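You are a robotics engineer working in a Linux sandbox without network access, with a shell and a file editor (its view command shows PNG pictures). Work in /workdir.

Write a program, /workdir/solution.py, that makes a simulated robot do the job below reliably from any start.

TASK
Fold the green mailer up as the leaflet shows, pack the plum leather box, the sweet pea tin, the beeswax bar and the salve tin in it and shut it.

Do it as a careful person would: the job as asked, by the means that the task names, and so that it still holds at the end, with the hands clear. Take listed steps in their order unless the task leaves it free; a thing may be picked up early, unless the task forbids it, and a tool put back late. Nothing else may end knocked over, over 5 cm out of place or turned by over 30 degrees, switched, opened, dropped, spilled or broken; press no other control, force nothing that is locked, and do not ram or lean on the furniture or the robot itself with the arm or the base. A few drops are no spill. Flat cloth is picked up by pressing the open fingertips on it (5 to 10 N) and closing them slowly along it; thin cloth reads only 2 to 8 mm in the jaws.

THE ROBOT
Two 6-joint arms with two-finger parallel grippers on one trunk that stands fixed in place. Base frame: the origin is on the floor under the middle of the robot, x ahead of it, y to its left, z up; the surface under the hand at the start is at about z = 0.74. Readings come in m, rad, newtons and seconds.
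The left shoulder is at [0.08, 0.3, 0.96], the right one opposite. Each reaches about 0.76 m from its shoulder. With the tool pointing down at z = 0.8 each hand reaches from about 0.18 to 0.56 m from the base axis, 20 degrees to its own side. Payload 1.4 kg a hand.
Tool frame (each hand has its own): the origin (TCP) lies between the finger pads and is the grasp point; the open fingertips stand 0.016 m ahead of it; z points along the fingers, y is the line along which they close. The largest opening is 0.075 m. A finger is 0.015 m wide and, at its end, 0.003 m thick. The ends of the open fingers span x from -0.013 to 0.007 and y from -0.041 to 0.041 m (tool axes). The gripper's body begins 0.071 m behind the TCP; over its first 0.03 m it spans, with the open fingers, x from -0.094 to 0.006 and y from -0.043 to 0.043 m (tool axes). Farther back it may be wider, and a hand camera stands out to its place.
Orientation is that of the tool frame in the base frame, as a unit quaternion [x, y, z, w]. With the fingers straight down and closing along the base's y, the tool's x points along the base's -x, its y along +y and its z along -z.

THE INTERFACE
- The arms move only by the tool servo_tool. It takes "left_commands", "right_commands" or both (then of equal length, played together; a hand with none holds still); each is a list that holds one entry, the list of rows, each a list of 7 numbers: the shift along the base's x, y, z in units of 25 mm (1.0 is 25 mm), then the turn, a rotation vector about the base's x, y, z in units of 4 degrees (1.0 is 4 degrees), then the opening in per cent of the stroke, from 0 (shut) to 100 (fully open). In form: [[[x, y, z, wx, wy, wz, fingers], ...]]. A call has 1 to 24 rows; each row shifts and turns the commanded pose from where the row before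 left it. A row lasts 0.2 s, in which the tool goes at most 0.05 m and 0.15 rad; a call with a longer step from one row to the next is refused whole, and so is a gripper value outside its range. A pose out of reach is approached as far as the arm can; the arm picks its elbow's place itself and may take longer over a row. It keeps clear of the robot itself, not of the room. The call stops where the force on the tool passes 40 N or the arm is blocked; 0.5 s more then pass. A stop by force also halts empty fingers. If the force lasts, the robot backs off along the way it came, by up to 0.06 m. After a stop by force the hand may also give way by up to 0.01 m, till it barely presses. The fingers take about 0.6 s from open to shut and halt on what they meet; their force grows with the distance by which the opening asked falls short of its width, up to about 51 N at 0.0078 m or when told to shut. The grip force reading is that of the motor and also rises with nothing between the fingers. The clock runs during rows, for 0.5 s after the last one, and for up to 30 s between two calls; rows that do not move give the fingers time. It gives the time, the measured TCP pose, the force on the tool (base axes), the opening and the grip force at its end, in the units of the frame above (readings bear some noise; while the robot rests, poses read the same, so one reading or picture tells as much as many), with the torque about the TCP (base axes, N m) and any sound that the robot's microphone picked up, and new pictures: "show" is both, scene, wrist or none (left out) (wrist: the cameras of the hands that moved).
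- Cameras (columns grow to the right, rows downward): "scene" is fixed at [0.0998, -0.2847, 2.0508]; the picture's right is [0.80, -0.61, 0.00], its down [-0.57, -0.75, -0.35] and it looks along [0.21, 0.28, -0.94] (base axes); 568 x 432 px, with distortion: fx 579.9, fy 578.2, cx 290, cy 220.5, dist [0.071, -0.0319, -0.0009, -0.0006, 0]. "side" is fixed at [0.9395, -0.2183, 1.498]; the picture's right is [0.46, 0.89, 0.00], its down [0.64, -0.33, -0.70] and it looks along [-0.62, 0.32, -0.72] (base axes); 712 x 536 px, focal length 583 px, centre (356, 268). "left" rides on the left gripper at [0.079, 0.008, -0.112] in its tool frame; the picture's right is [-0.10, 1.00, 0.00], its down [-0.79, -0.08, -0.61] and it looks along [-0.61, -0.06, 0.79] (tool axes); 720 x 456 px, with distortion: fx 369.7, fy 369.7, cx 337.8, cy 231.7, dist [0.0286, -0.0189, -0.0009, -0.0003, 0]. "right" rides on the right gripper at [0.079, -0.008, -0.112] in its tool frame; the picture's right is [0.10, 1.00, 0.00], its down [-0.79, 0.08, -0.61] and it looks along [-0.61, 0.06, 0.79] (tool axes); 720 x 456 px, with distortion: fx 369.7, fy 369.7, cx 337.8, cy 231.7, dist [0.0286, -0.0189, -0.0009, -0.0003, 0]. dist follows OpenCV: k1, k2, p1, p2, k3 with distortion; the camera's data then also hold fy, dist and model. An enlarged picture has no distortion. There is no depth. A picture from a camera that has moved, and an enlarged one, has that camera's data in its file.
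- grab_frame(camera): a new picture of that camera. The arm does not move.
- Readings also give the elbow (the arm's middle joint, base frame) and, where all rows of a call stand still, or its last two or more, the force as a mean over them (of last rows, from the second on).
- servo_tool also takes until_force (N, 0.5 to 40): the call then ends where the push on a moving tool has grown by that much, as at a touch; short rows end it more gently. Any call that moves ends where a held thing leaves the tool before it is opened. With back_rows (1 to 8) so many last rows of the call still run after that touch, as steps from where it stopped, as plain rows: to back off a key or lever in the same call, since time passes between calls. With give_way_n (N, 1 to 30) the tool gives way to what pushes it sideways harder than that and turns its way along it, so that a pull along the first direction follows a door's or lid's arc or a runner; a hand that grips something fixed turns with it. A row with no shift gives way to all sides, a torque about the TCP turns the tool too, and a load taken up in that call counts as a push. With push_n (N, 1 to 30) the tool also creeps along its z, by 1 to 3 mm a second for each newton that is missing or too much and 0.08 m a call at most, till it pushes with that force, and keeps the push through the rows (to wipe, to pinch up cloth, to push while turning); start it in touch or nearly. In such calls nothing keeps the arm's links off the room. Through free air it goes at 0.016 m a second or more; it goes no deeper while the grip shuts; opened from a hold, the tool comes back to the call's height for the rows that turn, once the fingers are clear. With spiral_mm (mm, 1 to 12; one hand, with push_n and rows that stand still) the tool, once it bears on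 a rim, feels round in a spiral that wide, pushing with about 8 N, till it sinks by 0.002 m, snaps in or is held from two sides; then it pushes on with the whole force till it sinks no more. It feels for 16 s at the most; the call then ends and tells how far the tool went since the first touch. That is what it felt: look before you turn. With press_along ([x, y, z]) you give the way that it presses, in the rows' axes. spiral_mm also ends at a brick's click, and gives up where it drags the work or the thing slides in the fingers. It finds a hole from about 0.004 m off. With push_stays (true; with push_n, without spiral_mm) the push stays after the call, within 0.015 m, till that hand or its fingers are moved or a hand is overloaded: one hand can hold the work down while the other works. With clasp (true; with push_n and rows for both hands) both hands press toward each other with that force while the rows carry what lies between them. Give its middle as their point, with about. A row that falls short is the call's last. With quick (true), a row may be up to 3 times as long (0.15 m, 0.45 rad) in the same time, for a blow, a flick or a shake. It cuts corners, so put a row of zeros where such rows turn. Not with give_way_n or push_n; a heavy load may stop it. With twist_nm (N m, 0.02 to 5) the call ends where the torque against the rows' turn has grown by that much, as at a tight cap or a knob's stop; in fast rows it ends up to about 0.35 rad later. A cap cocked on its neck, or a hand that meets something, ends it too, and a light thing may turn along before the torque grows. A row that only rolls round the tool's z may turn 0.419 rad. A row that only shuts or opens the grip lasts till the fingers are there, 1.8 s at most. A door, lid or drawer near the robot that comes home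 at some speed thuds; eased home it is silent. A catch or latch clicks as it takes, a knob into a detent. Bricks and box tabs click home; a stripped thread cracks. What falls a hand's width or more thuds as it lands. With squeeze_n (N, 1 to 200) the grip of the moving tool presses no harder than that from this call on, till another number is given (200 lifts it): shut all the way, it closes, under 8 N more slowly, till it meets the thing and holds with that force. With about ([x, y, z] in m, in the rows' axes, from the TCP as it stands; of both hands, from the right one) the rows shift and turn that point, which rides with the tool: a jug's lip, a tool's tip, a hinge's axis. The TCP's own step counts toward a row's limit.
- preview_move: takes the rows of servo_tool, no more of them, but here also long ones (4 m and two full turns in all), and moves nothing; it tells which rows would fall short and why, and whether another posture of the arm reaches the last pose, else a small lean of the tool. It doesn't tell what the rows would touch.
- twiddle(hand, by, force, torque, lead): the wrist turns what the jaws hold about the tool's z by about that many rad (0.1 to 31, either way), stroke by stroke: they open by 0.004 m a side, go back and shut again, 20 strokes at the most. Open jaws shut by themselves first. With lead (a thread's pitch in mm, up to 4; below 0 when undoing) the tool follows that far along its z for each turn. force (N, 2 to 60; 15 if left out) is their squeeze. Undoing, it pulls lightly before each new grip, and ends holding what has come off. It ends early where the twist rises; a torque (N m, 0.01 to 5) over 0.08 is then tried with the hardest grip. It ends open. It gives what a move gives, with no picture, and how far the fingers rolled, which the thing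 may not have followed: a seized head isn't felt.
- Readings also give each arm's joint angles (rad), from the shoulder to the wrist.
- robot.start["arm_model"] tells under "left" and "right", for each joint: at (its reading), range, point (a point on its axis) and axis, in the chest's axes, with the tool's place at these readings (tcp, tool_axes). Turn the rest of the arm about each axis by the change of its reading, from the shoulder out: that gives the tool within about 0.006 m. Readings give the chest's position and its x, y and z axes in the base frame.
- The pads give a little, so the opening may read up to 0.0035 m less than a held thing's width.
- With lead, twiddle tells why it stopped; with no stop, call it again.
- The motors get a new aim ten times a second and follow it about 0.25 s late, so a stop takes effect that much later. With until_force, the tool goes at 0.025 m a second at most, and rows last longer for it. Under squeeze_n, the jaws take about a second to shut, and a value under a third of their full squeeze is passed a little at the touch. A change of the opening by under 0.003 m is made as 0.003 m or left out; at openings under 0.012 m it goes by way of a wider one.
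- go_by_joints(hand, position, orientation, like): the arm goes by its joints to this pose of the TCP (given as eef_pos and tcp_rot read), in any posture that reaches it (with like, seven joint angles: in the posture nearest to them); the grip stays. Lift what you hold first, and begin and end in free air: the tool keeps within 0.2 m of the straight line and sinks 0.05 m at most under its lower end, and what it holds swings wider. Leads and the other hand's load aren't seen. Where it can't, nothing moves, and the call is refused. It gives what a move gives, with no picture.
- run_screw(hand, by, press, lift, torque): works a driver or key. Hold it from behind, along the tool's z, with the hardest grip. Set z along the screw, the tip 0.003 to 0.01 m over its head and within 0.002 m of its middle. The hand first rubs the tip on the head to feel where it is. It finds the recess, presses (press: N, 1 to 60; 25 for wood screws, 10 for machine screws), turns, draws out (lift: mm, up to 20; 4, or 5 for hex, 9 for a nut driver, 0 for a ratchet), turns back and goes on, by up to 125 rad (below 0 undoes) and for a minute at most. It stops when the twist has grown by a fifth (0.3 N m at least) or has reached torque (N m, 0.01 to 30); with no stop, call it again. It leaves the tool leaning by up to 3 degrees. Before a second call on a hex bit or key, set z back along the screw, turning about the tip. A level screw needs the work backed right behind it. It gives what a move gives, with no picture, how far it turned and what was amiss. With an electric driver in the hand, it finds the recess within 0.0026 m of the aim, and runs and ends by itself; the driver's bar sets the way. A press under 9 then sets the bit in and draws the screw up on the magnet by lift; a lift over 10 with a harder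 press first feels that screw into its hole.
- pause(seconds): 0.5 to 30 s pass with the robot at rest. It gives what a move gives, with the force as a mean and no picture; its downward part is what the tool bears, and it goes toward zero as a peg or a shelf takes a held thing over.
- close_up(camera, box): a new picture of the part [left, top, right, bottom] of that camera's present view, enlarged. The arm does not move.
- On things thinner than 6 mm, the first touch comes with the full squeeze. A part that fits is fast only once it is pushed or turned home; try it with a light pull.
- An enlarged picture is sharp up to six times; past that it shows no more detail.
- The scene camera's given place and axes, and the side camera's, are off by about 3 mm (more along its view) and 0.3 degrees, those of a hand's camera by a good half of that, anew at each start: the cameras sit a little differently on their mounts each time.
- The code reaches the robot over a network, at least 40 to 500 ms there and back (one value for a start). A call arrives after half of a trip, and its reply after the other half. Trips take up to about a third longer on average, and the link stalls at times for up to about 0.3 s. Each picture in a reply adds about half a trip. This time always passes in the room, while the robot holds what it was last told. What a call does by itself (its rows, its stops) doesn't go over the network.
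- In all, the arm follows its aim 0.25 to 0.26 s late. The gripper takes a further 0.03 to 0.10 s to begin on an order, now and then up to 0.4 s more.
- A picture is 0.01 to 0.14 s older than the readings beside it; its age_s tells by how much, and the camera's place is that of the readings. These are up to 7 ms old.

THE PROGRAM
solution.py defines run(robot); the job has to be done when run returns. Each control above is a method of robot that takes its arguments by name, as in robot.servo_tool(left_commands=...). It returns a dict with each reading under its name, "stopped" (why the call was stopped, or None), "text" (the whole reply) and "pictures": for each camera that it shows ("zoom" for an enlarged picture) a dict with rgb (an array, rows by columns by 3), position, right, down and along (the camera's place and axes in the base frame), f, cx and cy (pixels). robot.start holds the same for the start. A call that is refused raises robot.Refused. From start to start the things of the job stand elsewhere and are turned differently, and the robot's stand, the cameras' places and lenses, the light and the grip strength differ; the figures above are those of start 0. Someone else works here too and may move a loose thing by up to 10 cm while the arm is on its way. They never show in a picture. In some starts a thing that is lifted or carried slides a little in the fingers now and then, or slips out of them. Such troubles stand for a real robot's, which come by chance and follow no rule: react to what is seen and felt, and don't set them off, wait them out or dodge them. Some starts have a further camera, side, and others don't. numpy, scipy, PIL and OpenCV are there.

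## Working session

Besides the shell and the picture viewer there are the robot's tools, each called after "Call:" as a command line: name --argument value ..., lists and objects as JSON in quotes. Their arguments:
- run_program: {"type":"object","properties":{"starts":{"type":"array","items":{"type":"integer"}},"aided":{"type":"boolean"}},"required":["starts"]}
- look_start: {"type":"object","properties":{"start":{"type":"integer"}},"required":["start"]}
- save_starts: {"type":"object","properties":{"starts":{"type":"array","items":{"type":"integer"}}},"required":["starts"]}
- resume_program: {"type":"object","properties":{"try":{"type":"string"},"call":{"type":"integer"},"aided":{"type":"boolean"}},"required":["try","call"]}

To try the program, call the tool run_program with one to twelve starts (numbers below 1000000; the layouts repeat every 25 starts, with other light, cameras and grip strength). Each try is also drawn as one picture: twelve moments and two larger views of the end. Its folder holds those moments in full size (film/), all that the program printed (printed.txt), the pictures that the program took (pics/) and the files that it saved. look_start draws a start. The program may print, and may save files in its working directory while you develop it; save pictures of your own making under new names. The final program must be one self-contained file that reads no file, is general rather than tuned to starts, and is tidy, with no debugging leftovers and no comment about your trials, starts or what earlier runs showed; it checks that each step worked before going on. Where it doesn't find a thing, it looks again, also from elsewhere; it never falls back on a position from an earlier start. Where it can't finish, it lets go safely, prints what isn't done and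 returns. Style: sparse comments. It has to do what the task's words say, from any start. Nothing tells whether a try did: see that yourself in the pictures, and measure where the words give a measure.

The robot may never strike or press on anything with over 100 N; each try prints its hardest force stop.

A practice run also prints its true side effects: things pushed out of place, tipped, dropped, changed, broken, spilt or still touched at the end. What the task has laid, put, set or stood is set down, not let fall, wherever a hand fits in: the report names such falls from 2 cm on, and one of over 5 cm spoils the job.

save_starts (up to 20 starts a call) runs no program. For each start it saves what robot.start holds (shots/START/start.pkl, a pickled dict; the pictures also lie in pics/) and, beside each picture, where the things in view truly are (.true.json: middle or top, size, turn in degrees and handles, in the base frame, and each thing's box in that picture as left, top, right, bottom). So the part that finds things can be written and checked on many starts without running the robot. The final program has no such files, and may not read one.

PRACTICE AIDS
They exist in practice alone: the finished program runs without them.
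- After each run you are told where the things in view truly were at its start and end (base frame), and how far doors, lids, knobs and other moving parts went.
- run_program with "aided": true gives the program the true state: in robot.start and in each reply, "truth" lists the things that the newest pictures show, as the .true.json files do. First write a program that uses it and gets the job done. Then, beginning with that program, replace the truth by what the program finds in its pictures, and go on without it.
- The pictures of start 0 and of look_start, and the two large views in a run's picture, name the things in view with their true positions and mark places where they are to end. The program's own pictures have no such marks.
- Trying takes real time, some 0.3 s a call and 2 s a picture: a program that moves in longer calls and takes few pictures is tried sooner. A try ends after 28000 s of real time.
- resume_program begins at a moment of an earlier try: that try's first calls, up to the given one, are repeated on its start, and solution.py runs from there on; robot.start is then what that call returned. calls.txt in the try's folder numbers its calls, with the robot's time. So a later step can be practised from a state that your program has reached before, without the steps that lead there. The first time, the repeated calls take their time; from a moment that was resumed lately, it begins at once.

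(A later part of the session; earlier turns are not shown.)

```bash
cd /workdir; cat src/d_view.py src/e_items.py
```

```text
TABLE_COLOUR = np.array([160, 140, 120.0])
TABLE_SPOTS = np.array(list(product(np.arange(0.3, 0.67, 0.01), np.arange(-0.33, 0.28, 0.01), [TABLE_Z])))
# A tone is lightness, redness and yellowness, against the table's colour.
TONE_AXES = np.float32([[1 / 3, 1, 0.5], [1 / 3, -1, 0.5], [1 / 3, 0, -1]])
CHEST = pose(p=(0, 0, 0.96))
CORNERS = np.array([[a, b, c] for a in (-1, 1) for b in (-1, 1) for c in (-1, 1)])


class View:
    """A picture with its camera, and its pixels sorted by colour."""

    def __init__(self, camera, picture, arm=None):
        axes = np.c_[picture['right'], picture['down'], picture['along']]
        self.camera, self.T = camera, pose(Rot.from_matrix(axes).as_matrix(), picture['position'])
        self.mount, self.q = (inv(joint_frames(camera, arm.q)[0]) @ self.T, arm.links) if arm else (self.T, None)
        self.f = np.array([picture['f'], picture.get('fy') or picture['f']])
        self.c = np.array([picture['cx'], picture['cy']]) - 0.5
        self.dist = np.zeros(5) if picture.get('dist') is None else np.array(picture['dist'], float)
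        self.rgb = cv2.GaussianBlur(np.asarray(picture['rgb'], np.float32), (0, 0), 0.7)
        self.shape = self.rgb.shape[:2]
        self.hidden = np.zeros(self.shape, np.uint8)

    def pixels(self, X):
        """Pixels of points given in the camera's frame."""
        z = np.maximum(X[..., 2], 0.004)
        x, y = X[..., 0] / z, X[..., 1] / z
        k1, k2, p1, p2, k3 = self.dist
        r2 = np.minimum(x * x + y * y, 1.8)
        g = 1 + r2 * (k1 + r2 * (k2 + r2 * k3))
        xy = np.stack([x * g + p1 * 2 * x * y + p2 * (r2 + 2 * x * x), y * g + p1 * (r2 + 2 * y * y) + p2 * 2 * x * y], -1)
        return xy * self.f + self.c

    def project(self, X):
        return self.pixels(apply(inv(self.T), X))

    def depth(self, X):
        return (X - self.T[:3, 3]) @ self.T[:3, 2]

    def sample(self, image, uv, outside=0):
        flat = np.ascontiguousarray(uv, np.float32).reshape(-1, 2)
        padded = np.resize(flat, (max(1, -(-len(flat) // 1000)), 1000, 2))
        got = cv2.remap(image, padded, None, cv2.INTER_LINEAR, borderMode=cv2.BORDER_CONSTANT, borderValue=outside)
        return got.reshape((-1,) + image.shape[2:])[:len(flat)].reshape(uv.shape[:-1] + image.shape[2:])

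    def shows(self, uv, items=False):
        return self.sample(self.arms if items else self.hidden, uv, 1) == 0

    def hide(self, balls, boxes):
        self.hidden[:] = 0
        if self.camera in HANDS:
            self.hidden[int(0.775 * self.shape[0]):] = 1
        for X, radii in balls:
            for uv, z, r in zip(self.project(X), self.depth(X), radii):
                if z > r + 0.03 and np.abs(uv).max() < 3000:
                    cv2.circle(self.hidden, tuple(np.round(uv).astype(int)), int(self.f[0] * (1.15 * r + 0.003) / z), 1, -1)
        for k, (T, half) in enumerate(STAND[:1] + boxes):
            X = apply(T, CORNERS * half)
            if self.depth(X).min() > 0.03:
                cv2.fillConvexPoly(self.hidden, cv2.convexHull(np.clip(self.project(X), -9e3, 9e3).astype(np.int32)), 1)
            if k == 0:
                self.arms = self.hidden.copy()

    def balance(self, table):
        """Take the colour cast out by the table's colour, or by the one given where too little of it is seen."""
        uv = self.project(TABLE_SPOTS)
        seen = self.sample(self.rgb, uv[self.shows(uv) & (self.depth(TABLE_SPOTS) > 0.05)])
        seen = seen[(seen[:, 0] + seen[:, 2] > 1.65 * seen[:, 1]) & (seen[:, 1] > 50)]
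        self.table = np.median(seen, 0) if len(seen) > 120 else table
        colour = self.rgb / np.float32(self.table)
        self.tone = np.log(colour + 0.12) @ TONE_AXES
        r, g, b = cv2.split(colour * np.float32(TABLE_COLOUR * self.table[1] / TABLE_COLOUR[1]))
        self.tint = g - np.maximum(r, b)
        self.green = self.tint / (np.max([r, g, b], 0) + 12)
        self.greenness = cv2.resize(np.clip(self.green / 0.04 - 1, -1, 1) * (self.hidden == 0), None, fx=0.5, fy=0.5, interpolation=cv2.INTER_AREA)

    def cover(self, poses):
        """The green less the other colours within the panels' outlines, in square metres at one metre."""
        inside = np.zeros(self.greenness.shape, np.uint8)
        for name, T in poses.items():
            X = apply(inv(self.T) @ T, PANELS[name].corners)
            X = X[X[:, 2] > 0.03]
            if len(X) > 2:
                corners = np.clip(self.pixels(X) - 0.5, -4e3, 4e3) * 8
                cv2.fillConvexPoly(inside, cv2.convexHull(corners.astype(np.int32)), 1, shift=4)
        return self.greenness[inside > 0].sum() * 4 / self.f.prod()

    def edges(self, poses, names):
        """For each panel: the points where its face should be seen to end, and the way out in the picture."""
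        eye, found = self.T[:3, 3], []
        for name in names:
            panel, T = PANELS[name], poses[name]
            spots = panel.spots + CARD * EZ * (apply(inv(T), eye)[2] > 0)
            X, out = apply(T, spots), panel.normals @ T[:3, :3].T
            sight = eye - X
            sight /= np.linalg.norm(sight, axis=1)[:, None]
            uv, scale = self.project(X), self.f[0] / np.maximum(self.depth(X), 0.01)
            along = np.cross(T[:3, 2], out)
            t = self.project(X + 0.001 * along) - uv
            n = np.c_[t[:, 1], -t[:, 0]] / (np.linalg.norm(t, axis=1)[:, None] + 1e-9)
            n *= np.where(((self.project(X + 0.001 * out) - uv) * n).sum(1) < 0, -1, 1)[:, None]
            ok = (self.depth(X) > 0.04) & self.shows(uv) & (np.abs(sight @ T[:3, 2]) * scale > 70)
            across = np.cross(along, sight)
            across *= (np.sign((across * out).sum(1)) / (np.linalg.norm(across, axis=1) + 1e-9))[:, None]
            rim = np.abs((across @ T[:3, 2])) * CARD * scale * ((sight * out).sum(1) > 0) * panel.cut
            found.append((name, spots[ok], X[ok], uv[ok], n[ok], across[ok] / scale[ok, None], rim[ok]))
        edges = []
        for name, spots, X, uv, n, pixel, rim in found:
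            if len(X):
                front = first_hit(eye, np.r_[X - 2 * pixel, X + 2.5 * pixel], poses, name).reshape(2, -1)
                ok = (front.min(0) > 0.998) & ((rim > 1.3) | (front[1] == np.inf))
                edges.append((name, spots[ok], uv[ok], n[ok]))
        return edges

    def green_ends(self, uv, n, reach):
        """How far along n the nearest end of the green lies; nan where there is none within reach."""
        most = int(reach.max())
        offsets = np.arange(-most - 3, most + 4)
        line = uv[:, None] + offsets[:, None] * n[:, None]
        green, tint, clear = self.sample(self.green, line), self.sample(self.tint, line), self.shows(line)
        drop = tint[:, 2:-4] - tint[:, 4:-2]
        before, after = np.maximum(green[:, :-6], green[:, 1:-5]), np.minimum(green[:, 4:-2], green[:, 5:-1])
        good = (before > 0.06) & (after < 0.45 * before) & clear[:, :-6] & clear[:, 6:] & (drop > 3)
        good[:, 1:-1] &= (drop[:, 1:-1] >= drop[:, :-2]) & (drop[:, 1:-1] > drop[:, 2:])
        good[:, [0, -1]] = False
        good &= np.abs(offsets[3:-3]) <= reach[:, None]
        k = np.clip(np.where(good, np.abs(offsets[3:-3]), 1e3).argmin(1), 1, 2 * most - 1)
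        a, b, c = (drop[np.arange(len(k)), k + d] for d in (-1, 0, 1))
        return np.where(good.any(1), offsets[k + 3] + 0.5 * (a - c) / np.minimum(a - 2 * b + c, -1e-6), np.nan)


def twists(axes, points):
    return np.c_[axes, np.cross(points, axes)]


def slides(axes):
    return np.c_[np.zeros((len(axes), 3)), axes]


def nudge(T, d):
    return T @ pose(rot(d[3:], 1), d[:3])


class Belief:
    """What is known of the joints' offsets, the cameras' places, the mailer's place and its fold angles."""

    def __init__(self):
        def mount(shift, turn):
            return [shift / 1000] * 3 + [rad(turn)] * 3

        parts = {'place': [0.015, 0.015, rad(3)], 'scene': mount(5, 0.3), 'side': mount(5, 0.3), 'trunk': mm(5, 3, 3, 3, 5, 25)}
        for hand in HANDS:
            parts.update({hand + ' joints': mm(20, 8, 10, 32, 30, 50), hand: mount(1.7, 0.2), hand + ' play': mount(0.6, 0.14)})
        parts.update({name: [rad(0.1)] for name in FOLDS})
        ends = np.cumsum([len(part) for part in parts.values()])
        self.at = {name: slice(end - len(part), end) for (name, part), end in zip(parts.items(), ends)}
        self.first = np.concatenate(list(parts.values()))
        self.x, self.P, self.locked = np.zeros(ends[-1]), np.diag(self.first ** 2), set()
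        self['trunk'][:] = mm(0, 1, -3, 0, -24, 0)
        for hand in HANDS:
            self[hand + ' joints'][:] = mm(0, 10, -6, 0, 0, 0)

    def __getitem__(self, name):
        return self.x[self.at[name]]

    def set(self, name, value, sigma):
        at = self.at[name]
        self.x[at], self.P[at], self.P[:, at] = value, 0, 0
        self.P[at, at] = np.diag(np.broadcast_to(np.square(sigma), at.stop - at.start))

    def loosen(self, name, sigma):
        at = self.at[name]
        self.P[at, at] += np.diag(np.broadcast_to(np.square(sigma), at.stop - at.start))

    def put(self, M, sigma):
        self.set('place', (*M[:2, 3], heading(M)), (sigma, sigma, 6 * sigma))

    def lock(self, names):
        for name in names:
            self.set(name, rad(90), rad(0.5))
            self.locked.add(name)

    def doubt(self, name):
        return np.sqrt(np.diag(self.P)[self.at[name]])

    @property
    def M(self):
        x, y, yaw = self['place']
        return pose(rot(EZ, yaw), (x, y, TABLE_Z))

    @property
    def angles(self):
        return {name: float(deg(self[name][0])) for name in FOLDS}

    def poses(self, changes=None):
        state = {'floor': self.M, **self.angles, **(changes or {})}
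        return panel_poses(state['floor'], state)

    @property
    def trunk(self):
        return nudge(CHEST, self['trunk']) @ inv(CHEST)

    def tool(self, hand, q):
        return self.trunk @ joint_frames(hand, q + self[hand + ' joints'])[0]

    def joints(self, hand, T):
        return solve_joints(hand, inv(self.trunk) @ T) - self[hand + ' joints']

    def aim(self, view):
        """Put the view's camera where it is believed to be; returns how each unknown moves the world in it."""
        camera, moves = view.camera, np.zeros((len(self.x), 6))
        if camera in HANDS:
            T, points, axes = joint_frames(camera, view.q + self[camera + ' joints'])
            view.T = nudge(self.trunk @ T @ view.mount, self[camera] + self[camera + ' play'])
            moves[self.at[camera + ' joints']] = -twists(axes @ self.trunk[:3, :3].T, apply(self.trunk, points))
            moves[self.at['trunk']] = -np.r_[slides(np.eye(3)), twists(np.eye(3), CHEST[:3, 3])]
        else:
            view.T = nudge(view.mount, self[camera])
        axes = view.T[:3, :3].T
        for name in (camera, camera + ' play'):
            if name in self.at:
                moves[self.at[name]] = -np.r_[slides(axes), twists(axes, view.T[:3, 3])]
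        moves[self.at['place']] = np.r_[slides([EX, EY]), twists([EZ], self.M[:3, 3])]
        return moves

    def rows(self, view, moves, poses, name, spots, n):
        X = apply(poses[name], spots)
        uv = view.project(X)
        slope = np.stack([((view.project(X + 1e-4 * e) - uv) * n).sum(1) / 1e-4 for e in np.eye(3)], 1)
        moves = moves.copy()
        for fold in PANELS[name].chain:
            T = poses[fold]
            moves[self.at[fold]] = twists([T[:3, :3] @ PANELS[fold].axis], apply(T, PANELS[fold].point))
        return np.c_[np.cross(X, slope), slope] @ moves.T, np.hypot(0.6, 0.0004 * np.linalg.norm(slope, axis=1))

    def fit(self, views, schedule=(1, 0.7, 0.5, 0.3, 0.17, 0.08, 0, 0)):
        """Fit all unknowns to the card's edges; returns for each panel how many were expected and found."""
        for hand in HANDS:
            self.set(hand + ' play', 0, self.first[self.at[hand + ' play']])
        prior, root = self.x.copy(), np.linalg.cholesky(self.P + 1e-14 * np.eye(len(self.x)))
        H, u = np.eye(len(prior)), np.zeros(len(prior))
        for share in schedule:
            poses, parts, tally = self.poses(), [], {name: np.zeros(2) for name in PANELS}
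            for view in views:
                moves = self.aim(view)
                for name, spots, uv, n in view.edges(poses, PANELS):
                    if len(spots):
                        J, noise = self.rows(view, moves, poses, name, spots, n)
                        J = J @ root
                        reach = np.clip(2.5 * share * np.linalg.norm(J, axis=1), 2 + 2 * noise, 55)
                        off = view.green_ends(uv, n, reach)
                        ok = np.isfinite(off)
                        tally[name] += len(ok), (np.abs(off[ok]) < 2.5 * noise[ok]).sum()
                        parts.append((J[ok], off[ok], np.maximum(noise, reach / 5)[ok]))
            if not parts:
                break
            J, off, scale = (np.concatenate(part) for part in zip(*parts))
            step = np.zeros(len(u))
            for _ in range(6):
                w = 0.25 / (scale ** 2 + (off - J @ step) ** 2)
                H = J.T @ (w[:, None] * J) + np.eye(len(u))
                step = np.linalg.solve(H, J.T @ (w * off) - u)
            u += step
            self.x = prior + root @ u
        self.P = root @ np.linalg.solve(H, root.T)
        for view in views:
            self.aim(view)
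        return tally

    def probes(self, view):
        """Points that should look green (+1) and points round them that should not (-1), in the mailer's frame."""
        poses = self.poses()
        inner = [apply(poses[name], (panel.spots - 0.008 * panel.normals)[::4]) for name, panel in PANELS.items() if 'top' not in name]
        outer = [apply(poses[name], (panel.spots + 0.012 * panel.normals)[::3]) for name, panel in PANELS.items()]
        inner, outer = np.concatenate(inner), np.concatenate(outer)
        outer = outer[first_hit(view.T[:3, 3], outer, poses) == np.inf]
        weights = np.r_[np.full(len(inner), 1 / len(inner)), np.full(len(outer), -1 / max(len(outer), 1))]
        return apply(inv(self.M), np.r_[inner, outer]), weights

    def search(self, views, span, turn):
        """Move the mailer to where its shape covers the green best; returns how well, from -1 to 1."""
        for step in (0.016, 0.004):
            shifts = np.arange(-span, span + 1e-6, step)
            shifts = np.stack(np.meshgrid(shifts, shifts, [0]), -1).reshape(-1, 1, 3)
            turns = steps(-turn, turn, 5 * step)
            score, seen = np.zeros((2, len(turns), len(shifts)))
            for view in views:
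                X, weights = self.probes(view)
                for k, angle in enumerate(turns):
                    uv = view.project(apply(self.M @ pose(rot(EZ, angle)), X) + shifts)
                    score[k] += view.sample(view.greenness, uv / 2) @ weights
                    seen[k] += view.shows(uv) @ np.abs(weights)
            k, best = np.unravel_index((score / np.sqrt(seen + 0.3)).argmax(), score.shape)
            self.x[self.at['place']] += (*shifts[best, 0, :2], turns[k])
            span, turn = step, 5 * step
        self.set('place', self['place'].copy(), (0.005, 0.005, 0.025))
        return score[k, best] / (seen[k, best] + 0.1)

    def support(self, views, changes):
        """How well the pictures bear these fold angles out, by outline and by edges."""
        names = [name for name, panel in PANELS.items() if set(changes) & set(panel.chain)]
        poses, score = self.poses(changes), 0
        for view in views:
            score += view.cover(poses) * max(view.depth(self.M[:3, 3]), 0.15) ** 2 / 3e-5
            edges = view.edges(poses, names)
            if sum(len(edge[1]) for edge in edges):
                X = np.concatenate([apply(poses[name], spots) for name, spots, _, _ in edges])
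                uv, n = (np.concatenate([edge[k] for edge in edges]) for k in (2, 3))
                reach = 2 + 0.0025 * view.f[0] / view.depth(X)
                off = np.nan_to_num(view.green_ends(uv, n, reach), nan=99)
                score += (np.maximum(1 - (off / reach) ** 2, 0) - 0.3).sum()
        return score

    def scan(self, views, fold):
        """Set a fold to the angle that the pictures bear out best."""
        now, doubt = deg(self[fold][0]), max(deg(self.doubt(fold)[0]), 2)

        def best(angles):
            return max(angles, key=lambda angle: self.support(views, {fold: angle}) - 2.5 * np.log1p(((angle - now) / doubt) ** 2 / 2))

        rough = best([now, *steps(max(now - 70, -30), min(now + 50, 130), 4)])
        self.set(fold, rad(best(rough + np.arange(-3, 4))), rad(min(doubt, 3)))

    def refit(self, views, folds=()):
        """Fit, with a search for these folds' angles and for whatever is not seen where it should be."""
        for name in set(FOLDS) - self.locked:
            self.loosen(name, rad(np.clip(abs(self.angles[name]) / 8, 0.3, 2)))
        self.loosen('place', (0.001, 0.001, 0.005))
        for fold in folds:
            self.scan(views, fold)
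        x, P, fits = self.x.copy(), self.P.copy(), []
        for span in (0.016, 0.128, None):
            tally = self.fit(views)
            fits.append((sum(tally.values())[1] - 6 * len(fits), self.x.copy(), self.P, tally))
            lost = [name for name in FOLDS if name not in self.locked and poor(sum(tally[other] for other in FOLDS if name in PANELS[other].chain))]
            astray = poor(sum(count for name, count in tally.items() if abs(sum(self.angles[fold] for fold in PANELS[name].chain)) < 4))
            if not span or len(views) < 2 or not astray and (span > 0.1 or not lost):
                break
            self.P = P.copy()
            if astray:
                self.x = x.copy()
                for view in views:
                    self.aim(view)
                self.search(views, span, 4 * span)
            for fold in lost:
                self.scan(views, fold)
        _, self.x, self.P, tally = max(fits, key=itemgetter(0))
        for view in views:
            self.aim(view)
        return tally


def poor(count):
    return count[1] < 0.55 * count[0] - 2


class Item:
    """Size, tones of the top and the sides, the place in the box, and the turns of the jaws with which it is put there."""

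    def __init__(self, size, top, side, place, turns):
        self.half, self.place, self.turns, self.round = mm(*size) / 2, mm(*place, 0), turns, size[0] == size[1]
        self.top, self.side = np.float32(top), np.float32(side)
        a, b, h = self.half
        if self.round:
            normals = np.array([rot(EZ, turn) @ EX for turn in rad(np.arange(0, 360, 18))])
            rim = a * normals + h * EZ
        else:
            half = [((x, b, h), EY) for x in np.linspace(-0.8, 0.8, 6) * a] + [((a, y, h), EX) for y in np.linspace(-0.7, 0.7, 4) * b]
            rim, normals = (np.r_[part, np.multiply(part, (-1, -1, 1))] for part in zip(*half))
        self.rim, self.normals = np.float32(rim), np.float32(normals)

    def width(self, turn):
        return 2 * self.half[int(turn % 180 == 0)]

    def likeness(self, view, poses, flipped, play):
        """How much of the picture's variation round each pose the item's faces explain, up to 1."""
        T = np.float32(inv(view.T) @ poses).transpose(0, 2, 1)
        blur = np.clip(T[:, 3:, 2:3] * float(1.5 / view.f[0]), 0.0012, 0.004)
        near = np.maximum(blur, play)
        rim, out, down = self.rim @ T[:, :3, :3] + T[:, 3:, :3], self.normals @ T[:, :3, :3], -2 * float(self.half[2]) * T[:, 2:3, :3]
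        front = -(rim * out).sum(-1) / np.linalg.norm(rim, axis=-1)
        inset, top = (0, self.side) if flipped else (0.003 * self.round, self.top)
        foot = np.where(front[..., None] > 0, rim + down, rim - inset * out)
        wide = np.clip(front * 0.007 / blur[:, 0], 0, 1)
        faces = (([rim - (inset + depth) * out for depth in (near, 0.0055, 0.008)], 1, top, (-0.8, 0.3)),
                 ([rim + share * down for share in (0.4, 0.7)], np.minimum(2 * wide, 1), np.tile(wide, 2)[..., None] * self.side, (-0.5, 0.5)),
                 ([foot + depth * out for depth in (near, 0.007)], 1, None, None))
        tones, weights, errors, unseen = [], [], [], 0
        for rings, weight, want, light in faces:
            X = np.concatenate(rings, 1)
            uv = view.pixels(X)
            tone, seen = view.sample(view.tone, uv), view.shows(uv, True) & (X[..., 2] > 0.03)
            weight = np.tile(weight * np.ones_like(front), len(rings))
            w, unseen = weight * seen, unseen + (weight * ~seen).sum(1)
            want = mean(tone, w) if want is None else lit(want, mean(tone - want, w), light, view.camera in HANDS)
            tones.append(tone)
            weights.append(w)
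            errors.append(unlike(tone, want))
        tone, w, error = (np.concatenate(part, 1) for part in (tones, weights, errors))
        total = unlike(tone, mean(tone, w))
        return (w * (total - error)).sum(1) / ((w * total).sum(1) + 1.5 + 0.2 * unseen)

    def locate(self, view, around, span, flipped=False, taken=()):
        """The likeness of the likeliest pose in the plane of this one and within this span of it, and that pose."""
        grid = np.stack(np.meshgrid(*(steps(-half, half, 0.007) for half in np.broadcast_to(span, 2))), -1)
        X = apply(around, np.dstack([grid, np.full(grid.shape[:2], self.half[2])]))
        uv = view.project(X)
        seen = view.shows(uv, True) & (view.depth(X) > 0.05)
        for T, half in taken:
            seen &= box_distance(X, T, half) > 0.012
        tone = view.sample(view.tone, uv)
        near = unlike(cv2.blur(tone, (2, 2)) * (0.4, 1, 1), self.top * (0.4, 0.9, 0.9)) < 0.25
        busy = (cv2.blur(tone ** 2, (9, 9)) - cv2.blur(tone, (9, 9)) ** 2) @ TONE_WEIGHTS > 0.007
        grid = grid[seen & (near | flipped) & (busy | (len(grid) < 12))]
        tries = np.array([(x, y, turn) for x, y in grid for turn in rad([0] if self.round else np.arange(-80, 90, 20))])
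        if not len(tries):
            return 0, around

        def poses(tries):
            return around @ pose(Rot.from_rotvec(tries[:, 2:] * EZ).as_matrix(), tries * (1, 1, 0))

        def scores(tries, play):
            return np.concatenate([self.likeness(view, poses(tries[k:k + 2000]), flipped, play) for k in range(0, len(tries), 2000)])

        score, best = scores(tries, 0.004), []
        for _ in range(8):
            best.append(tries[score.argmax()].copy())
            score[(np.linalg.norm(tries[:, :2] - best[-1][:2], axis=1) < 0.016) & (np.cos(2 * (tries[:, 2] - best[-1][2])) > 0)] = -9
        best, moves = np.array(best), np.array(list(product((0, -1, 1), repeat=3))) * (1, 1, 30 * (not self.round))
        for step in (0.004, 0.003, 0.002, 0.0014, 0.001, 0.0006, 0.0004):
            tries = best[:, None] + step * moves
            score = scores(tries.reshape(-1, 3), step).reshape(len(best), -1)
            best = tries[np.arange(len(best)), score.argmax(1)]
        return score.max(), poses(best)[score.max(1).argmax()]


def mean(values, weights):
    return (weights[:, None] @ values) / (weights.sum(1)[:, None, None] + 1e-6)


def lit(tone, change, light, sheen):
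    """A tone as light and sheen can alter it toward this change."""
    colour = tone * np.float32([0, 1, 1])
    fade = np.clip((change * colour).sum(-1, keepdims=True) / ((colour ** 2).sum(-1, keepdims=True) + 0.01), -0.4 * sheen, 0)
    return tone + np.clip(change, *light) * np.float32(EX) + fade * colour


def unlike(a, b):
    square = (a - b) ** 2 @ TONE_WEIGHTS
    return square / (1 + square / 0.8)


TONE_WEIGHTS = np.float32([1, 9, 3])
ITEMS = {
    'plum leather box': Item((70, 45, 18), (0.36, 0, 0), (-1.05, 0.32, -0.14), (0, -61), (0, 180)),
    'beeswax bar': Item((70, 30, 17), (0.13, 0.11, 0.76), (-0.55, 0.27, 0.83), (0, 67), (0, 180)),
    'salve tin': Item((48, 48, 18), (-0.07, 0.3, 0.8), (-0.52, 0.04, 0.11), (30, 7), range(0, 360, 15)),
    'sweet pea tin': Item((60, 42, 17), (0.45, -0.02, -0.03), (-0.95, 0.75, 0.5), (-26, 7), (90, 270))}
```

```bash
cd /workdir; cat src/e_motion.py src/f_sight.py src/x_base.py
```

```text
FLEX, BACKLASH = mm(1.3, 1.3, 1.3, 9, 14, 10), mm(2.7, 0.7, 0, 2.2, 1.8, 1.8)
FRICTION, FRICTION_RISE = mm(6.3, 9.5, 1, 9, 9, 9), mm(1.5, 1.6, 3.5, 6, 9, 6)
WRIST_LAG = np.array([0, 0, 0, 0.8, 0.8, 0.8])


def loads(hand, q, push, contact=TIP):
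    """Torque on each joint from the arm's weight and from the fingertips' push."""
    T, points, axes = joint_frames(hand, q)
    masses = ((1.4, points[1:3].mean(0), 2), (1.0, points[2:4].mean(0), 3), (0.45, points[4], 4), (0.9, apply(T, (-0.03, 0, -0.09)), 6))
    weight = sum(9.81 * mass * np.cross(centre - points, axes)[:, 2] * (np.arange(6) < joints) for mass, centre, joints in masses)
    return weight - give(hand, q, push, contact) * STIFFNESS


def slack(load, way):
    """How far each link stands from where its motor reads."""
    return FLEX * load + BACKLASH * np.clip(4 * load - way * np.maximum(1 - np.abs(4 * load), 0), -1, 1)


class Aim:
    """A wanted true tool pose, with the jaws' opening and the force that the fingertips are to exert."""

    def __init__(self, T, gap=None, push=(0, 0, 0), rows=0.01):
        self.T, self.gap, self.push, self.rows = T, gap, np.array(push, float), rows


class Arm:
    """Turns wanted poses into commands that allow for the joints' offsets, friction and softness."""

    contact = TIP

    def __init__(self, hand, reading, belief):
        self.hand, self.belief = hand, belief
        self.read(reading)
        self.restart(STROKE)

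    def read(self, reading):
        self.q = np.delete(reading[self.hand + '_joint angles'], 2)
        self.gap = reading[self.hand + '_finger_gap']
        self.force = np.array(reading[self.hand + '_ft_force'])

    def restart(self, gap):
        self.way, self.trim, self.push = np.zeros(6), np.zeros(6), np.zeros(3)
        self.wanted, self.path = self.q, self.links
        self.sent, self.aim = joint_frames(self.hand, self.q)[0], Aim(self.T, gap)

    @property
    def links(self):
        return self.q + slack(loads(self.hand, self.q, self.push, self.contact), self.way)

    @property
    def T(self):
        return self.belief.tool(self.hand, self.links)

    def command(self, aim):
        """The joint angles that are wanted, and those to be asked for."""
        free = self.belief.joints(self.hand, aim.T)
        q = np.clip(free, Q_MIN + 0.02, Q_MAX - 0.02)
        if np.any(q != free):
            aim = Aim(self.belief.tool(self.hand, q), aim.gap, aim.push)
        moved, load = q - self.path, loads(self.hand, q, aim.push, self.contact)
        self.way = np.clip(self.way + moved / 0.002, -1, 1)
        self.trim = self.trim * np.exp(-np.abs(moved) / 0.03)
        self.path, self.wanted, self.aim, self.push = q, q - slack(load, self.way), aim, aim.push
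        return q, self.wanted + self.way * (FRICTION + FRICTION_RISE * np.abs(load)) + self.trim + give(self.hand, q, aim.push, self.contact)

    def correct(self):
        """Lean on each joint that has stuck short of its place."""
        miss = self.wanted - self.q
        off = np.abs(miss) > np.array([1.5, 1.5, 1.5, 3, 3, 8]) / 1000
        turned = off & (np.sign(miss) != self.way)
        self.trim = np.where(turned, 0, self.trim + off * np.clip(miss, -0.012, 0.012))
        self.way = np.where(off, np.sign(miss), self.way)

    def follow(self, aims):
        """The poses to ask for, with a lead for the wrist, which lags behind the other joints."""
        first = self.path
        path, asked = (np.array(part) for part in zip(*map(self.command, aims)))
        path = np.vstack([first, path, path[-1]])
        asked += WRIST_LAG * (path[2:] - path[:-2]) / 2
        return joint_frames(self.hand, np.clip(asked, Q_MIN + 0.01, Q_MAX - 0.01))[0]

    def rows_to(self, T, gap, n):
        rows, self.sent = [row(self.sent, T, gap, n)] * n, T
        return rows


def row(A, B, gap, parts=1):
    shift, turn = (B[:3, 3] - A[:3, 3]) / 0.025, deg(rotvec(B[:3, :3] @ A[:3, :3].T)) / 4
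    return [float(v) for v in (*shift / parts, *turn / parts, np.clip(100 * gap / STROKE, 0, 100))]


def spread(last, path, step, turn):
    """One aim a row along a list of aims, at an even pace."""
    aims = [last]
    for aim in path:
        aims.append(Aim(aim.T, aims[-1].gap if aim.gap is None else aim.gap, aim.push, aim.rows))
    lengths = [max(d / step, a / turn, np.linalg.norm(A.push - B.push) / 8, B.rows)
               for A, B in zip(aims, aims[1:]) for d, a in [distance(A.T, B.T)]]
    marks = np.r_[0, np.cumsum(lengths)]

    def at(share):
        k = min(np.searchsorted(marks, share * marks[-1] - 1e-9), len(lengths))
        A, B, t = aims[k - 1], aims[k], (share * marks[-1] - marks[k - 1]) / lengths[k - 1]
        return Aim(between(A.T, B.T, t), A.gap + t * (B.gap - A.gap), A.push + t * (B.push - A.push))

    return marks[-1], at


class Rig:
    def __init__(self, robot):
        self.robot, self.belief, self.clicks = robot, Belief(), 0
        self.arms = {hand: Arm(hand, robot.start, self.belief) for hand in HANDS}

    def call(self, control, **arguments):
        reply = getattr(self.robot, control)(**arguments)
        self.clicks += ''.join(re.findall('heard:.*', reply['text'])).count('click')
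        if 'left_joint angles' in reply:
            for arm in self.arms.values():
                arm.read(reply)
        return reply

    def move(self, paths, step=0.025, turn=0.11, rest=0, carrying=False, **options):
        """Take the hands together along their lists of aims."""
        saved = {hand: dict(vars(arm)) for hand, arm in self.arms.items()}
        paths = {hand: spread(self.arms[hand].aim, path, step, turn) for hand, path in paths.items()}
        count = int(np.ceil(max(length for length, _ in paths.values())))
        aims = {hand: [at(min(k / count, 1)) for k in range(1, count + rest + 2)] for hand, (_, at) in paths.items()}
        asked = {hand: self.arms[hand].follow(aims[hand]) for hand in paths}
        rows, sent, gaps = self.cut_up(asked, {hand: [aim.gap for aim in aims[hand]] for hand in paths})
        if not self.allowed(sent, saved):
            for hand, arm in self.arms.items():
                vars(arm).update(saved[hand])
            raise TooNear('the arms would come too near each other')
        done = 0
        while done < len(sent['left']):
            reply = self.call('servo_tool', **{hand + '_commands': [r[done:done + 24]] for hand, r in rows.items()}, **options)
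            if not carrying and 'left the tool' in (reply['stopped'] or ''):
                done = min(done + int(re.search(r'\d+', reply['stopped'])[0]), len(sent['left']) - 1)
                for hand in paths:
                    self.arms[hand].sent = joint_frames(hand, self.arms[hand].q)[0]
                rows, sent, gaps = self.cut_up({hand: sent[hand][done:] for hand in paths}, {hand: gaps[hand][done:] for hand in paths})
                done = 0
            elif reply['stopped'] or 'out of reach' in reply['text']:
                for hand in paths:
                    self.realign(hand)
                raise Stopped(f"a hand was held up ({reply['stopped'] or 'out of reach'})")
            else:
                done += 24

    def cut_up(self, asked, gaps):
        """Rows that are short enough, with the poses and openings that they lead to."""
        rows, sent, openings = {hand: [] for hand in asked}, {hand: [] for hand in HANDS}, {hand: [] for hand in asked}
        for k in range(max(map(len, asked.values()))):
            n = int(np.ceil(max(max(d / 0.049, a / 0.148, 1) for hand in asked for d, a in [distance(self.arms[hand].sent, asked[hand][k])])))
            for hand in asked:
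                rows[hand] += self.arms[hand].rows_to(asked[hand][k], gaps[hand][k], n)
                openings[hand] += [gaps[hand][k]] * n
            for hand, arm in self.arms.items():
                sent[hand] += [arm.sent] * n
        return rows, {hand: np.array(poses) for hand, poses in sent.items()}, openings

    def allowed(self, sent, saved):
        """Where the way is tight, ask the robot whether it would follow it."""
        balls = {hand: body(hand, solve_joints(hand, poses), self.arms[hand].aim.gap, COARSE) for hand, poses in sent.items()}
        room = apart(*balls.values())
        for X, radii in balls.values():
            room = np.minimum(room, stand_room(X, radii))
        tight = [k for k in np.argsort(room)[:8] if room[k] < 0.012]
        if not tight:
            return True
        rows = {}
        for hand, poses in sent.items():
            picked = [saved[hand]['sent'], *poses[sorted({*tight, *range(0, max(tight), len(poses) // 15 + 1)})]]
            rows[hand + '_commands'] = [[row(A, B, self.arms[hand].aim.gap) for A, B in zip(picked, picked[1:])]]
        return 'fall short' not in self.call('preview_move', **rows)['text']

    def realign(self, hand):
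        """Make the place where a hand has stopped its commanded one."""
        arm = self.arms[hand]
        T = joint_frames(hand, arm.q)[0]
        with suppress(self.robot.Refused):
            self.call('go_by_joints', hand=hand, position=T[:3, 3].tolist(), orientation=Rot.from_matrix(T[:3, :3]).as_quat().tolist())
        arm.restart(arm.aim.gap)
        arm.sent = T

    def settle(self, hands, within=0.002, tries=2):
        for _ in range(tries):
            late = [hand for hand in hands if distance(self.arms[hand].T, self.arms[hand].aim.T)[0] > within]
            if not late:
                return
            for hand in late:
                self.arms[hand].correct()
            self.move({hand: [self.arms[hand].aim] for hand in late})


class Sight(Rig):
    """Keeps the belief up to date from pictures."""

    def __init__(self, robot):
        super().__init__(robot)
        self.things, self.packed, self.cargo, self.fixed, self.tables, self.dropped = {}, {}, {}, {}, {}, set()
        self.home, self.edge, self.bounds, self.tries = None, None, mm(245, 275, 440, 355), Counter()

    def view(self, camera, picture):
        view = View(camera, picture, self.arms.get(camera))
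        self.belief.aim(view)
        balls = [body(hand, arm.links + self.belief[hand + ' joints'], arm.gap, FINE) for hand, arm in self.arms.items()]
        view.hide([(apply(self.belief.trunk, X[0]), radii) for X, radii in balls], list(self.things.values()))
        view.balance(self.tables.get(camera, TABLE_COLOUR))
        self.tables[camera] = view.table
        return view

    def grab(self, camera):
        return self.view(camera, self.call('grab_frame', camera=camera)['pictures'][camera])

    def zoom(self, camera, points):
        """An enlarged view of these points by a fixed camera."""
        whole = self.fixed[camera]
        uv, size = whole.project(points), np.array(whole.shape[::-1])
        half = np.clip((np.ptp(uv, axis=0) / size).max() + 0.06, 0.17, 1) * size / 2
        middle = np.clip((uv.min(0) + uv.max(0)) / 2, half, size - half)
        box = [int(v) for v in (*(middle - half), *(middle + half))]
        return self.view(camera, self.call('close_up', camera=camera, box=box)['pictures']['zoom'])

    def outline(self):
        return np.concatenate([apply(T, PANELS[name].spots[::6]) for name, T in self.belief.poses().items()])

    def look(self, cameras=None, folds=()):
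        """Refit the mailer to new pictures, after a search over the angles of the folds named; returns the pictures and how many edges fit."""
        views = [self.grab(camera) if camera in HANDS else self.zoom(camera, self.outline())
                 for camera in cameras or (*self.fixed, *HANDS)]
        tally = self.belief.refit(views, folds)
        for name, T in self.packed.items():
            self.things[name] = self.belief.M @ T, ITEMS[name].half
        return views, sum(tally.values())

    def glance(self, hand):
        """Look from one hand, or with all cameras if that doesn't show the mailer as expected."""
        saved = self.belief.x.copy(), self.belief.P.copy()
        if poor(self.look([hand])[1]):
            self.belief.x, self.belief.P = saved
            self.look()

    def review(self, fold=None, *loose):
        """Look at what a stroke has done to this fold and may have done to others."""
        self.belief.loosen('place', (0.002, 0.002, 0.015))
        for name in loose:
            self.belief.loosen(name, rad(4))
        self.look(folds=[fold] if fold else [])

    def zooms(self, middle, span):
        return (self.zoom(camera, middle + CORNERS * (*np.broadcast_to(span, 2), 0.01)) for camera in self.fixed)

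    def sighting(self, name, view, around, span):
        """The likeness and the pose of what looks most like an item, away from the others."""
        taken = [box for other, box in self.things.items() if other != name]
        return max((ITEMS[name].locate(view, around, span, flipped, taken) for flipped in {False, name in self.dropped}), key=lambda found: found[0])

    def record(self, name, T):
        """Note where an item is; it counts as packed if it lies in the box and leaves room for the wings and the tuck."""
        self.things[name] = T, ITEMS[name].half
        self.packed.pop(name, None)
        x, y, _ = apply(inv(self.belief.M) @ T, ITEMS[name].rim).T
        if self.belief.locked and x.min() > -0.062 and x.max() < 0.07 and np.abs(y).max() < 0.097:
            self.packed[name] = inv(self.belief.M) @ T

    def spot(self, name, views, around, span, least):
        """Note an item's place from the first of these views that shows it."""
        for view in views:
            score, T = self.sighting(name, view, around, span)
            log('   spot', name, view.camera, round(float(score), 2), self.item_error(name, T))
            if score > least:
                self.record(name, T)
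                return True
        return False


import pickle, os, time, traceback
np.set_printoptions(suppress=True, precision=3, linewidth=200)
LOG = open('log.txt', 'w')
def log(*a):
    print(*a, file=LOG, flush=True)
SHORT = lambda k: k.replace('left ', 'L').replace('right ', 'R').replace(' wall', '').replace('wall ', '').replace('lid wing', 'wing').replace('front ear', 'fe').replace('back ear', 'be').replace('lid tuck', 'tuck').replace(' flap', '')
LONG = {SHORT(n): n for n in FOLDS}
ITEM_NAMES = ('plum leather box', 'sweet pea tin', 'beeswax bar', 'salve tin')
def tool(down, across):
    z = unit(down); x = unit(np.asarray(across, float) - z * (z @ across))
    return np.c_[x, np.cross(z, x), z]
class _P(pickle.Pickler):
    def persistent_id(s, o):
        if isinstance(o, type) and globals().get(o.__name__) is o: return o.__name__
class _U(pickle.Unpickler):
    def persistent_load(s, n): return globals()[n]
class X(Job):
    cheat = False; fresh = (); limit = 950
    def __init__(s, robot):
        s.n = 0; s.fing = {}; s.ang = {}; s.data = []; s.t = 0; s.trueM = None; s.true = {}; s.seen = set()
        super().__init__(robot)
        s.note(robot.start); log('wall clock', time.strftime('%X'))
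    def note(s, r):
        for t in r.get('truth') or []:
            s.true[t['name']] = t
            if 'now' in t and t['name'].startswith('green'): s.ang[SHORT(t['name'][13:])] = t['now']; s.seen.add(SHORT(t['name'][13:]))
            if t['name'] == 'green mailer': s.trueM = pose(rot(EZ, rad(t['yaw'] + 90)), t['centre'][:2] + [.74]); s.tilt = t['tilt']; s.truez = t['centre'][2]
    def true_things(s):
        for n in ITEM_NAMES:
            if n in s.true: t = s.true[n]; s.things[n] = pose(rot(EZ, rad(t['yaw'])), t['centre']), np.array(t['size']) / 2
    def show_truth(s, tag, belief=True):
        if s.trueM is None:
            log('  ', tag, s.n, f'{s.t:.0f}s', s.belief['place'], ' '.join(f'{SHORT(k)}:{v:.0f}' for k, v in s.belief.angles.items() if abs(v) > .6)); return
        b = s.belief.angles
        log('  ', tag, s.n, f'{s.t:.0f}s', 'dM', (apply(inv(s.M), s.trueM[:3, 3])[:2] * 1000).round(1).tolist(), round(deg(rotvec(s.trueM[:3, :3] @ s.M[:3, :3].T))[2], 1), f'tilt{s.tilt}' if s.tilt else '',
            ' '.join(f"{k}:{v:.0f}{'' if k in s.seen else '?'}" + (f'({b[LONG[k]]:.0f})' if k in LONG and abs(b[LONG[k]] - v) > 1.5 else '') for k, v in sorted(s.ang.items()) if abs(v) > .6 or k in LONG and abs(b[LONG[k]]) > 1.5))
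        s.fresh, s.seen = s.seen, set()
    def adopt(s):
        s.belief.set('place', (*s.trueM[:2, 3], heading(s.trueM)), [1e-3, 1e-3, .01])
        for k, v in s.ang.items():
            if k in LONG and (k in s.fresh or not s.cheat): s.belief.set(LONG[k], rad(v), .01)
    def look(s, cameras=None, folds=()):
        views, count = super().look(cameras, folds)
        s.show_truth('LOOK ' + str(count.astype(int).tolist()))
        return views, count
    def item_error(s, name, T):
        t = s.true.get(name)
        if not t: return (T[:2, 3] * 1000).round().tolist()
        return ((T[:3, 3] - t['centre']) * 1000).round().astype(int).tolist() + [round((deg(heading(T)) - t['yaw'] + 90) % 180 - 90)]
    def announce(s, what):
        s.k = getattr(s, 'k', 0) + 1
        log('STEP', s.k, what, s.tries[what], 'place', s.belief['place'] * (1, 1, 57.3), s.holding, s.grip)
        s.tries[what] -= 1; s.checkpoint(f'{s.k:02d}'); s.tries[what] += 1
        if s.t > s.limit: raise SystemExit
    def trouble(s, failure):
        log('TROUBLE', repr(failure), traceback.format_exc()[-500:] if not isinstance(failure, Failure) else '')
    def recover(s, failure):
        try: super().recover(failure)
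        except Exception as e: log('TROUBLE in recover', traceback.format_exc()[-500:]); raise
    def report(s):
        if s.trueM is None: return
        s.zoom('side' if 'side' in s.fixed else 'scene', s.outline()); s.show_truth('MID')
        for h, a in s.arms.items():
            if np.abs(a.aim.push).max() > .5 and a.aim.push[2] > -10:
                d = solve_joints(h, a.sent) - a.q
                fr = FRICTION + FRICTION_RISE * np.abs(loads(h, a.q, a.push)); tau = STIFFNESS * (d - a.way * fr); J = np.array([give(h, a.q, e) * STIFFNESS for e in np.eye(3)]); w = 1 / (STIFFNESS * fr)
                F = np.linalg.lstsq(J.T * w[:, None], tau * w, rcond=None)[0]
                log('      force', h, (F @ s.M[:3, :3]).round(1), 'ff', (a.aim.push @ s.M[:3, :3]).round(1))
    M = property(lambda s: s.belief.M)
    def checkpoint(s, name):
        d = dict(s.__dict__); d.pop('robot'); d['data'] = []
        _P(open(f'ck_{name}.pkl', 'wb')).dump(d); log('CHECKPOINT', name, s.n, f't={s.t}', time.strftime('%X'), f'cpu {time.process_time():.0f}')
    @classmethod
    def restore(c, robot, f):
        s = c.__new__(c); s.__dict__.update(_U(open('/workdir/runs/' + f, 'rb')).load()); s.robot = robot; s.n0 = s.n
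        for k, v in dict(cargo={}, clicks=0, home=s.M, bounds=mm(280, 280, 440)).items(): s.__dict__.setdefault(k, v)
        s.belief.__dict__.setdefault('locked', set())
        return s
    def rewind(s, run, n):
        s.n = n; s.note(s.robot.start)
        for h, a in s.arms.items():
            a.read(s.robot.start)
            D = [d for d in pickle.load(open(f'/workdir/runs/{run}/data.pkl', 'rb')) if d['h'] == h and d['n'] <= n]
            if D:
                d = D[-1]; a.restart(d['rows'][-1][6] * STROKE / 100); a.way, a.push = d['way'], d['push']; a.path = a.links
                a.aim = Aim(a.T, a.aim.gap, a.push); a.sent = joint_frames(h, d['cmd'])[0]
    def call(s, control, **k):
        before = {h: a.q.copy() for h, a in s.arms.items()}
        s.n += 1
        r = super().call(control, **k); s.t = r.get('time', s.t); s.note(r)
        if control == 'servo_tool':
            extra = [l[:150] for l in r['text'].split('\n') if not l.startswith(('time', 'left_', 'right_', 'chest', 'left joints', 'right joints', 'truth', 'stopped')) and l]
            log(s.n, f'{s.t:.0f}s', *[f"{h[0]} {s.tip(h).round().astype(int).tolist()} e{((a.T[:3,3]-a.aim.T[:3,3])@s.M[:3,:3]*1000).round(0).astype(int).tolist()} F{a.force.round().astype(int).tolist()} g{a.gap*1000:.0f}" for h, a in s.arms.items() if h + '_commands' in k], (r['stopped'] or '')[:90], extra or '')
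            for h, a in s.arms.items():
                if h + '_commands' in k:
                    s.data.append(dict(n=s.n, h=h, q=a.q, before=before[h], cmd=solve_joints(h, a.sent), wanted=a.wanted, way=a.way, push=a.aim.push, rows=k[h + '_commands'][0], F=a.force))
            pickle.dump(s.data, open('data.pkl', 'wb'))
        return r
    def tip(s, h):
        return (apply(inv(s.M) @ s.arms[h].T, (0, s.fing.get(h, 0) * s.arms[h].gap / 2, .016)) * 1000).round(1)
    def at(s, p, R, f=0, gap=.075, push=(0, 0, 0)):
        a = Aim(s.M @ pose(R, np.array(p) / 1000 - R @ np.array([0, f * gap / 2, .016])), gap, s.M[:3, :3] @ push); a.f = f
        return a
    def go(s, left=None, right=None, settle=False, **k):
        P = {h: v if isinstance(v, list) else [v] for h, v in (('left', left), ('right', right)) if v is not None}
        for h, v in P.items():
            for a in v:
                s.fing[h] = getattr(a, 'f', 0)
                if joint_room(solve_joints(h, a.T)) < .02: log('   TIGHT', h, solve_joints(h, a.T))
        r = s.move(P, **k)
        if settle: s.settle(P)
        return r
def guard(f):
    def run(robot):
        try: f(robot)
        except (Exception, SystemExit):
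            log(traceback.format_exc()[-900:])
        log('END', time.strftime('%X'), f'cpu {time.process_time():.0f}')
    return run
```

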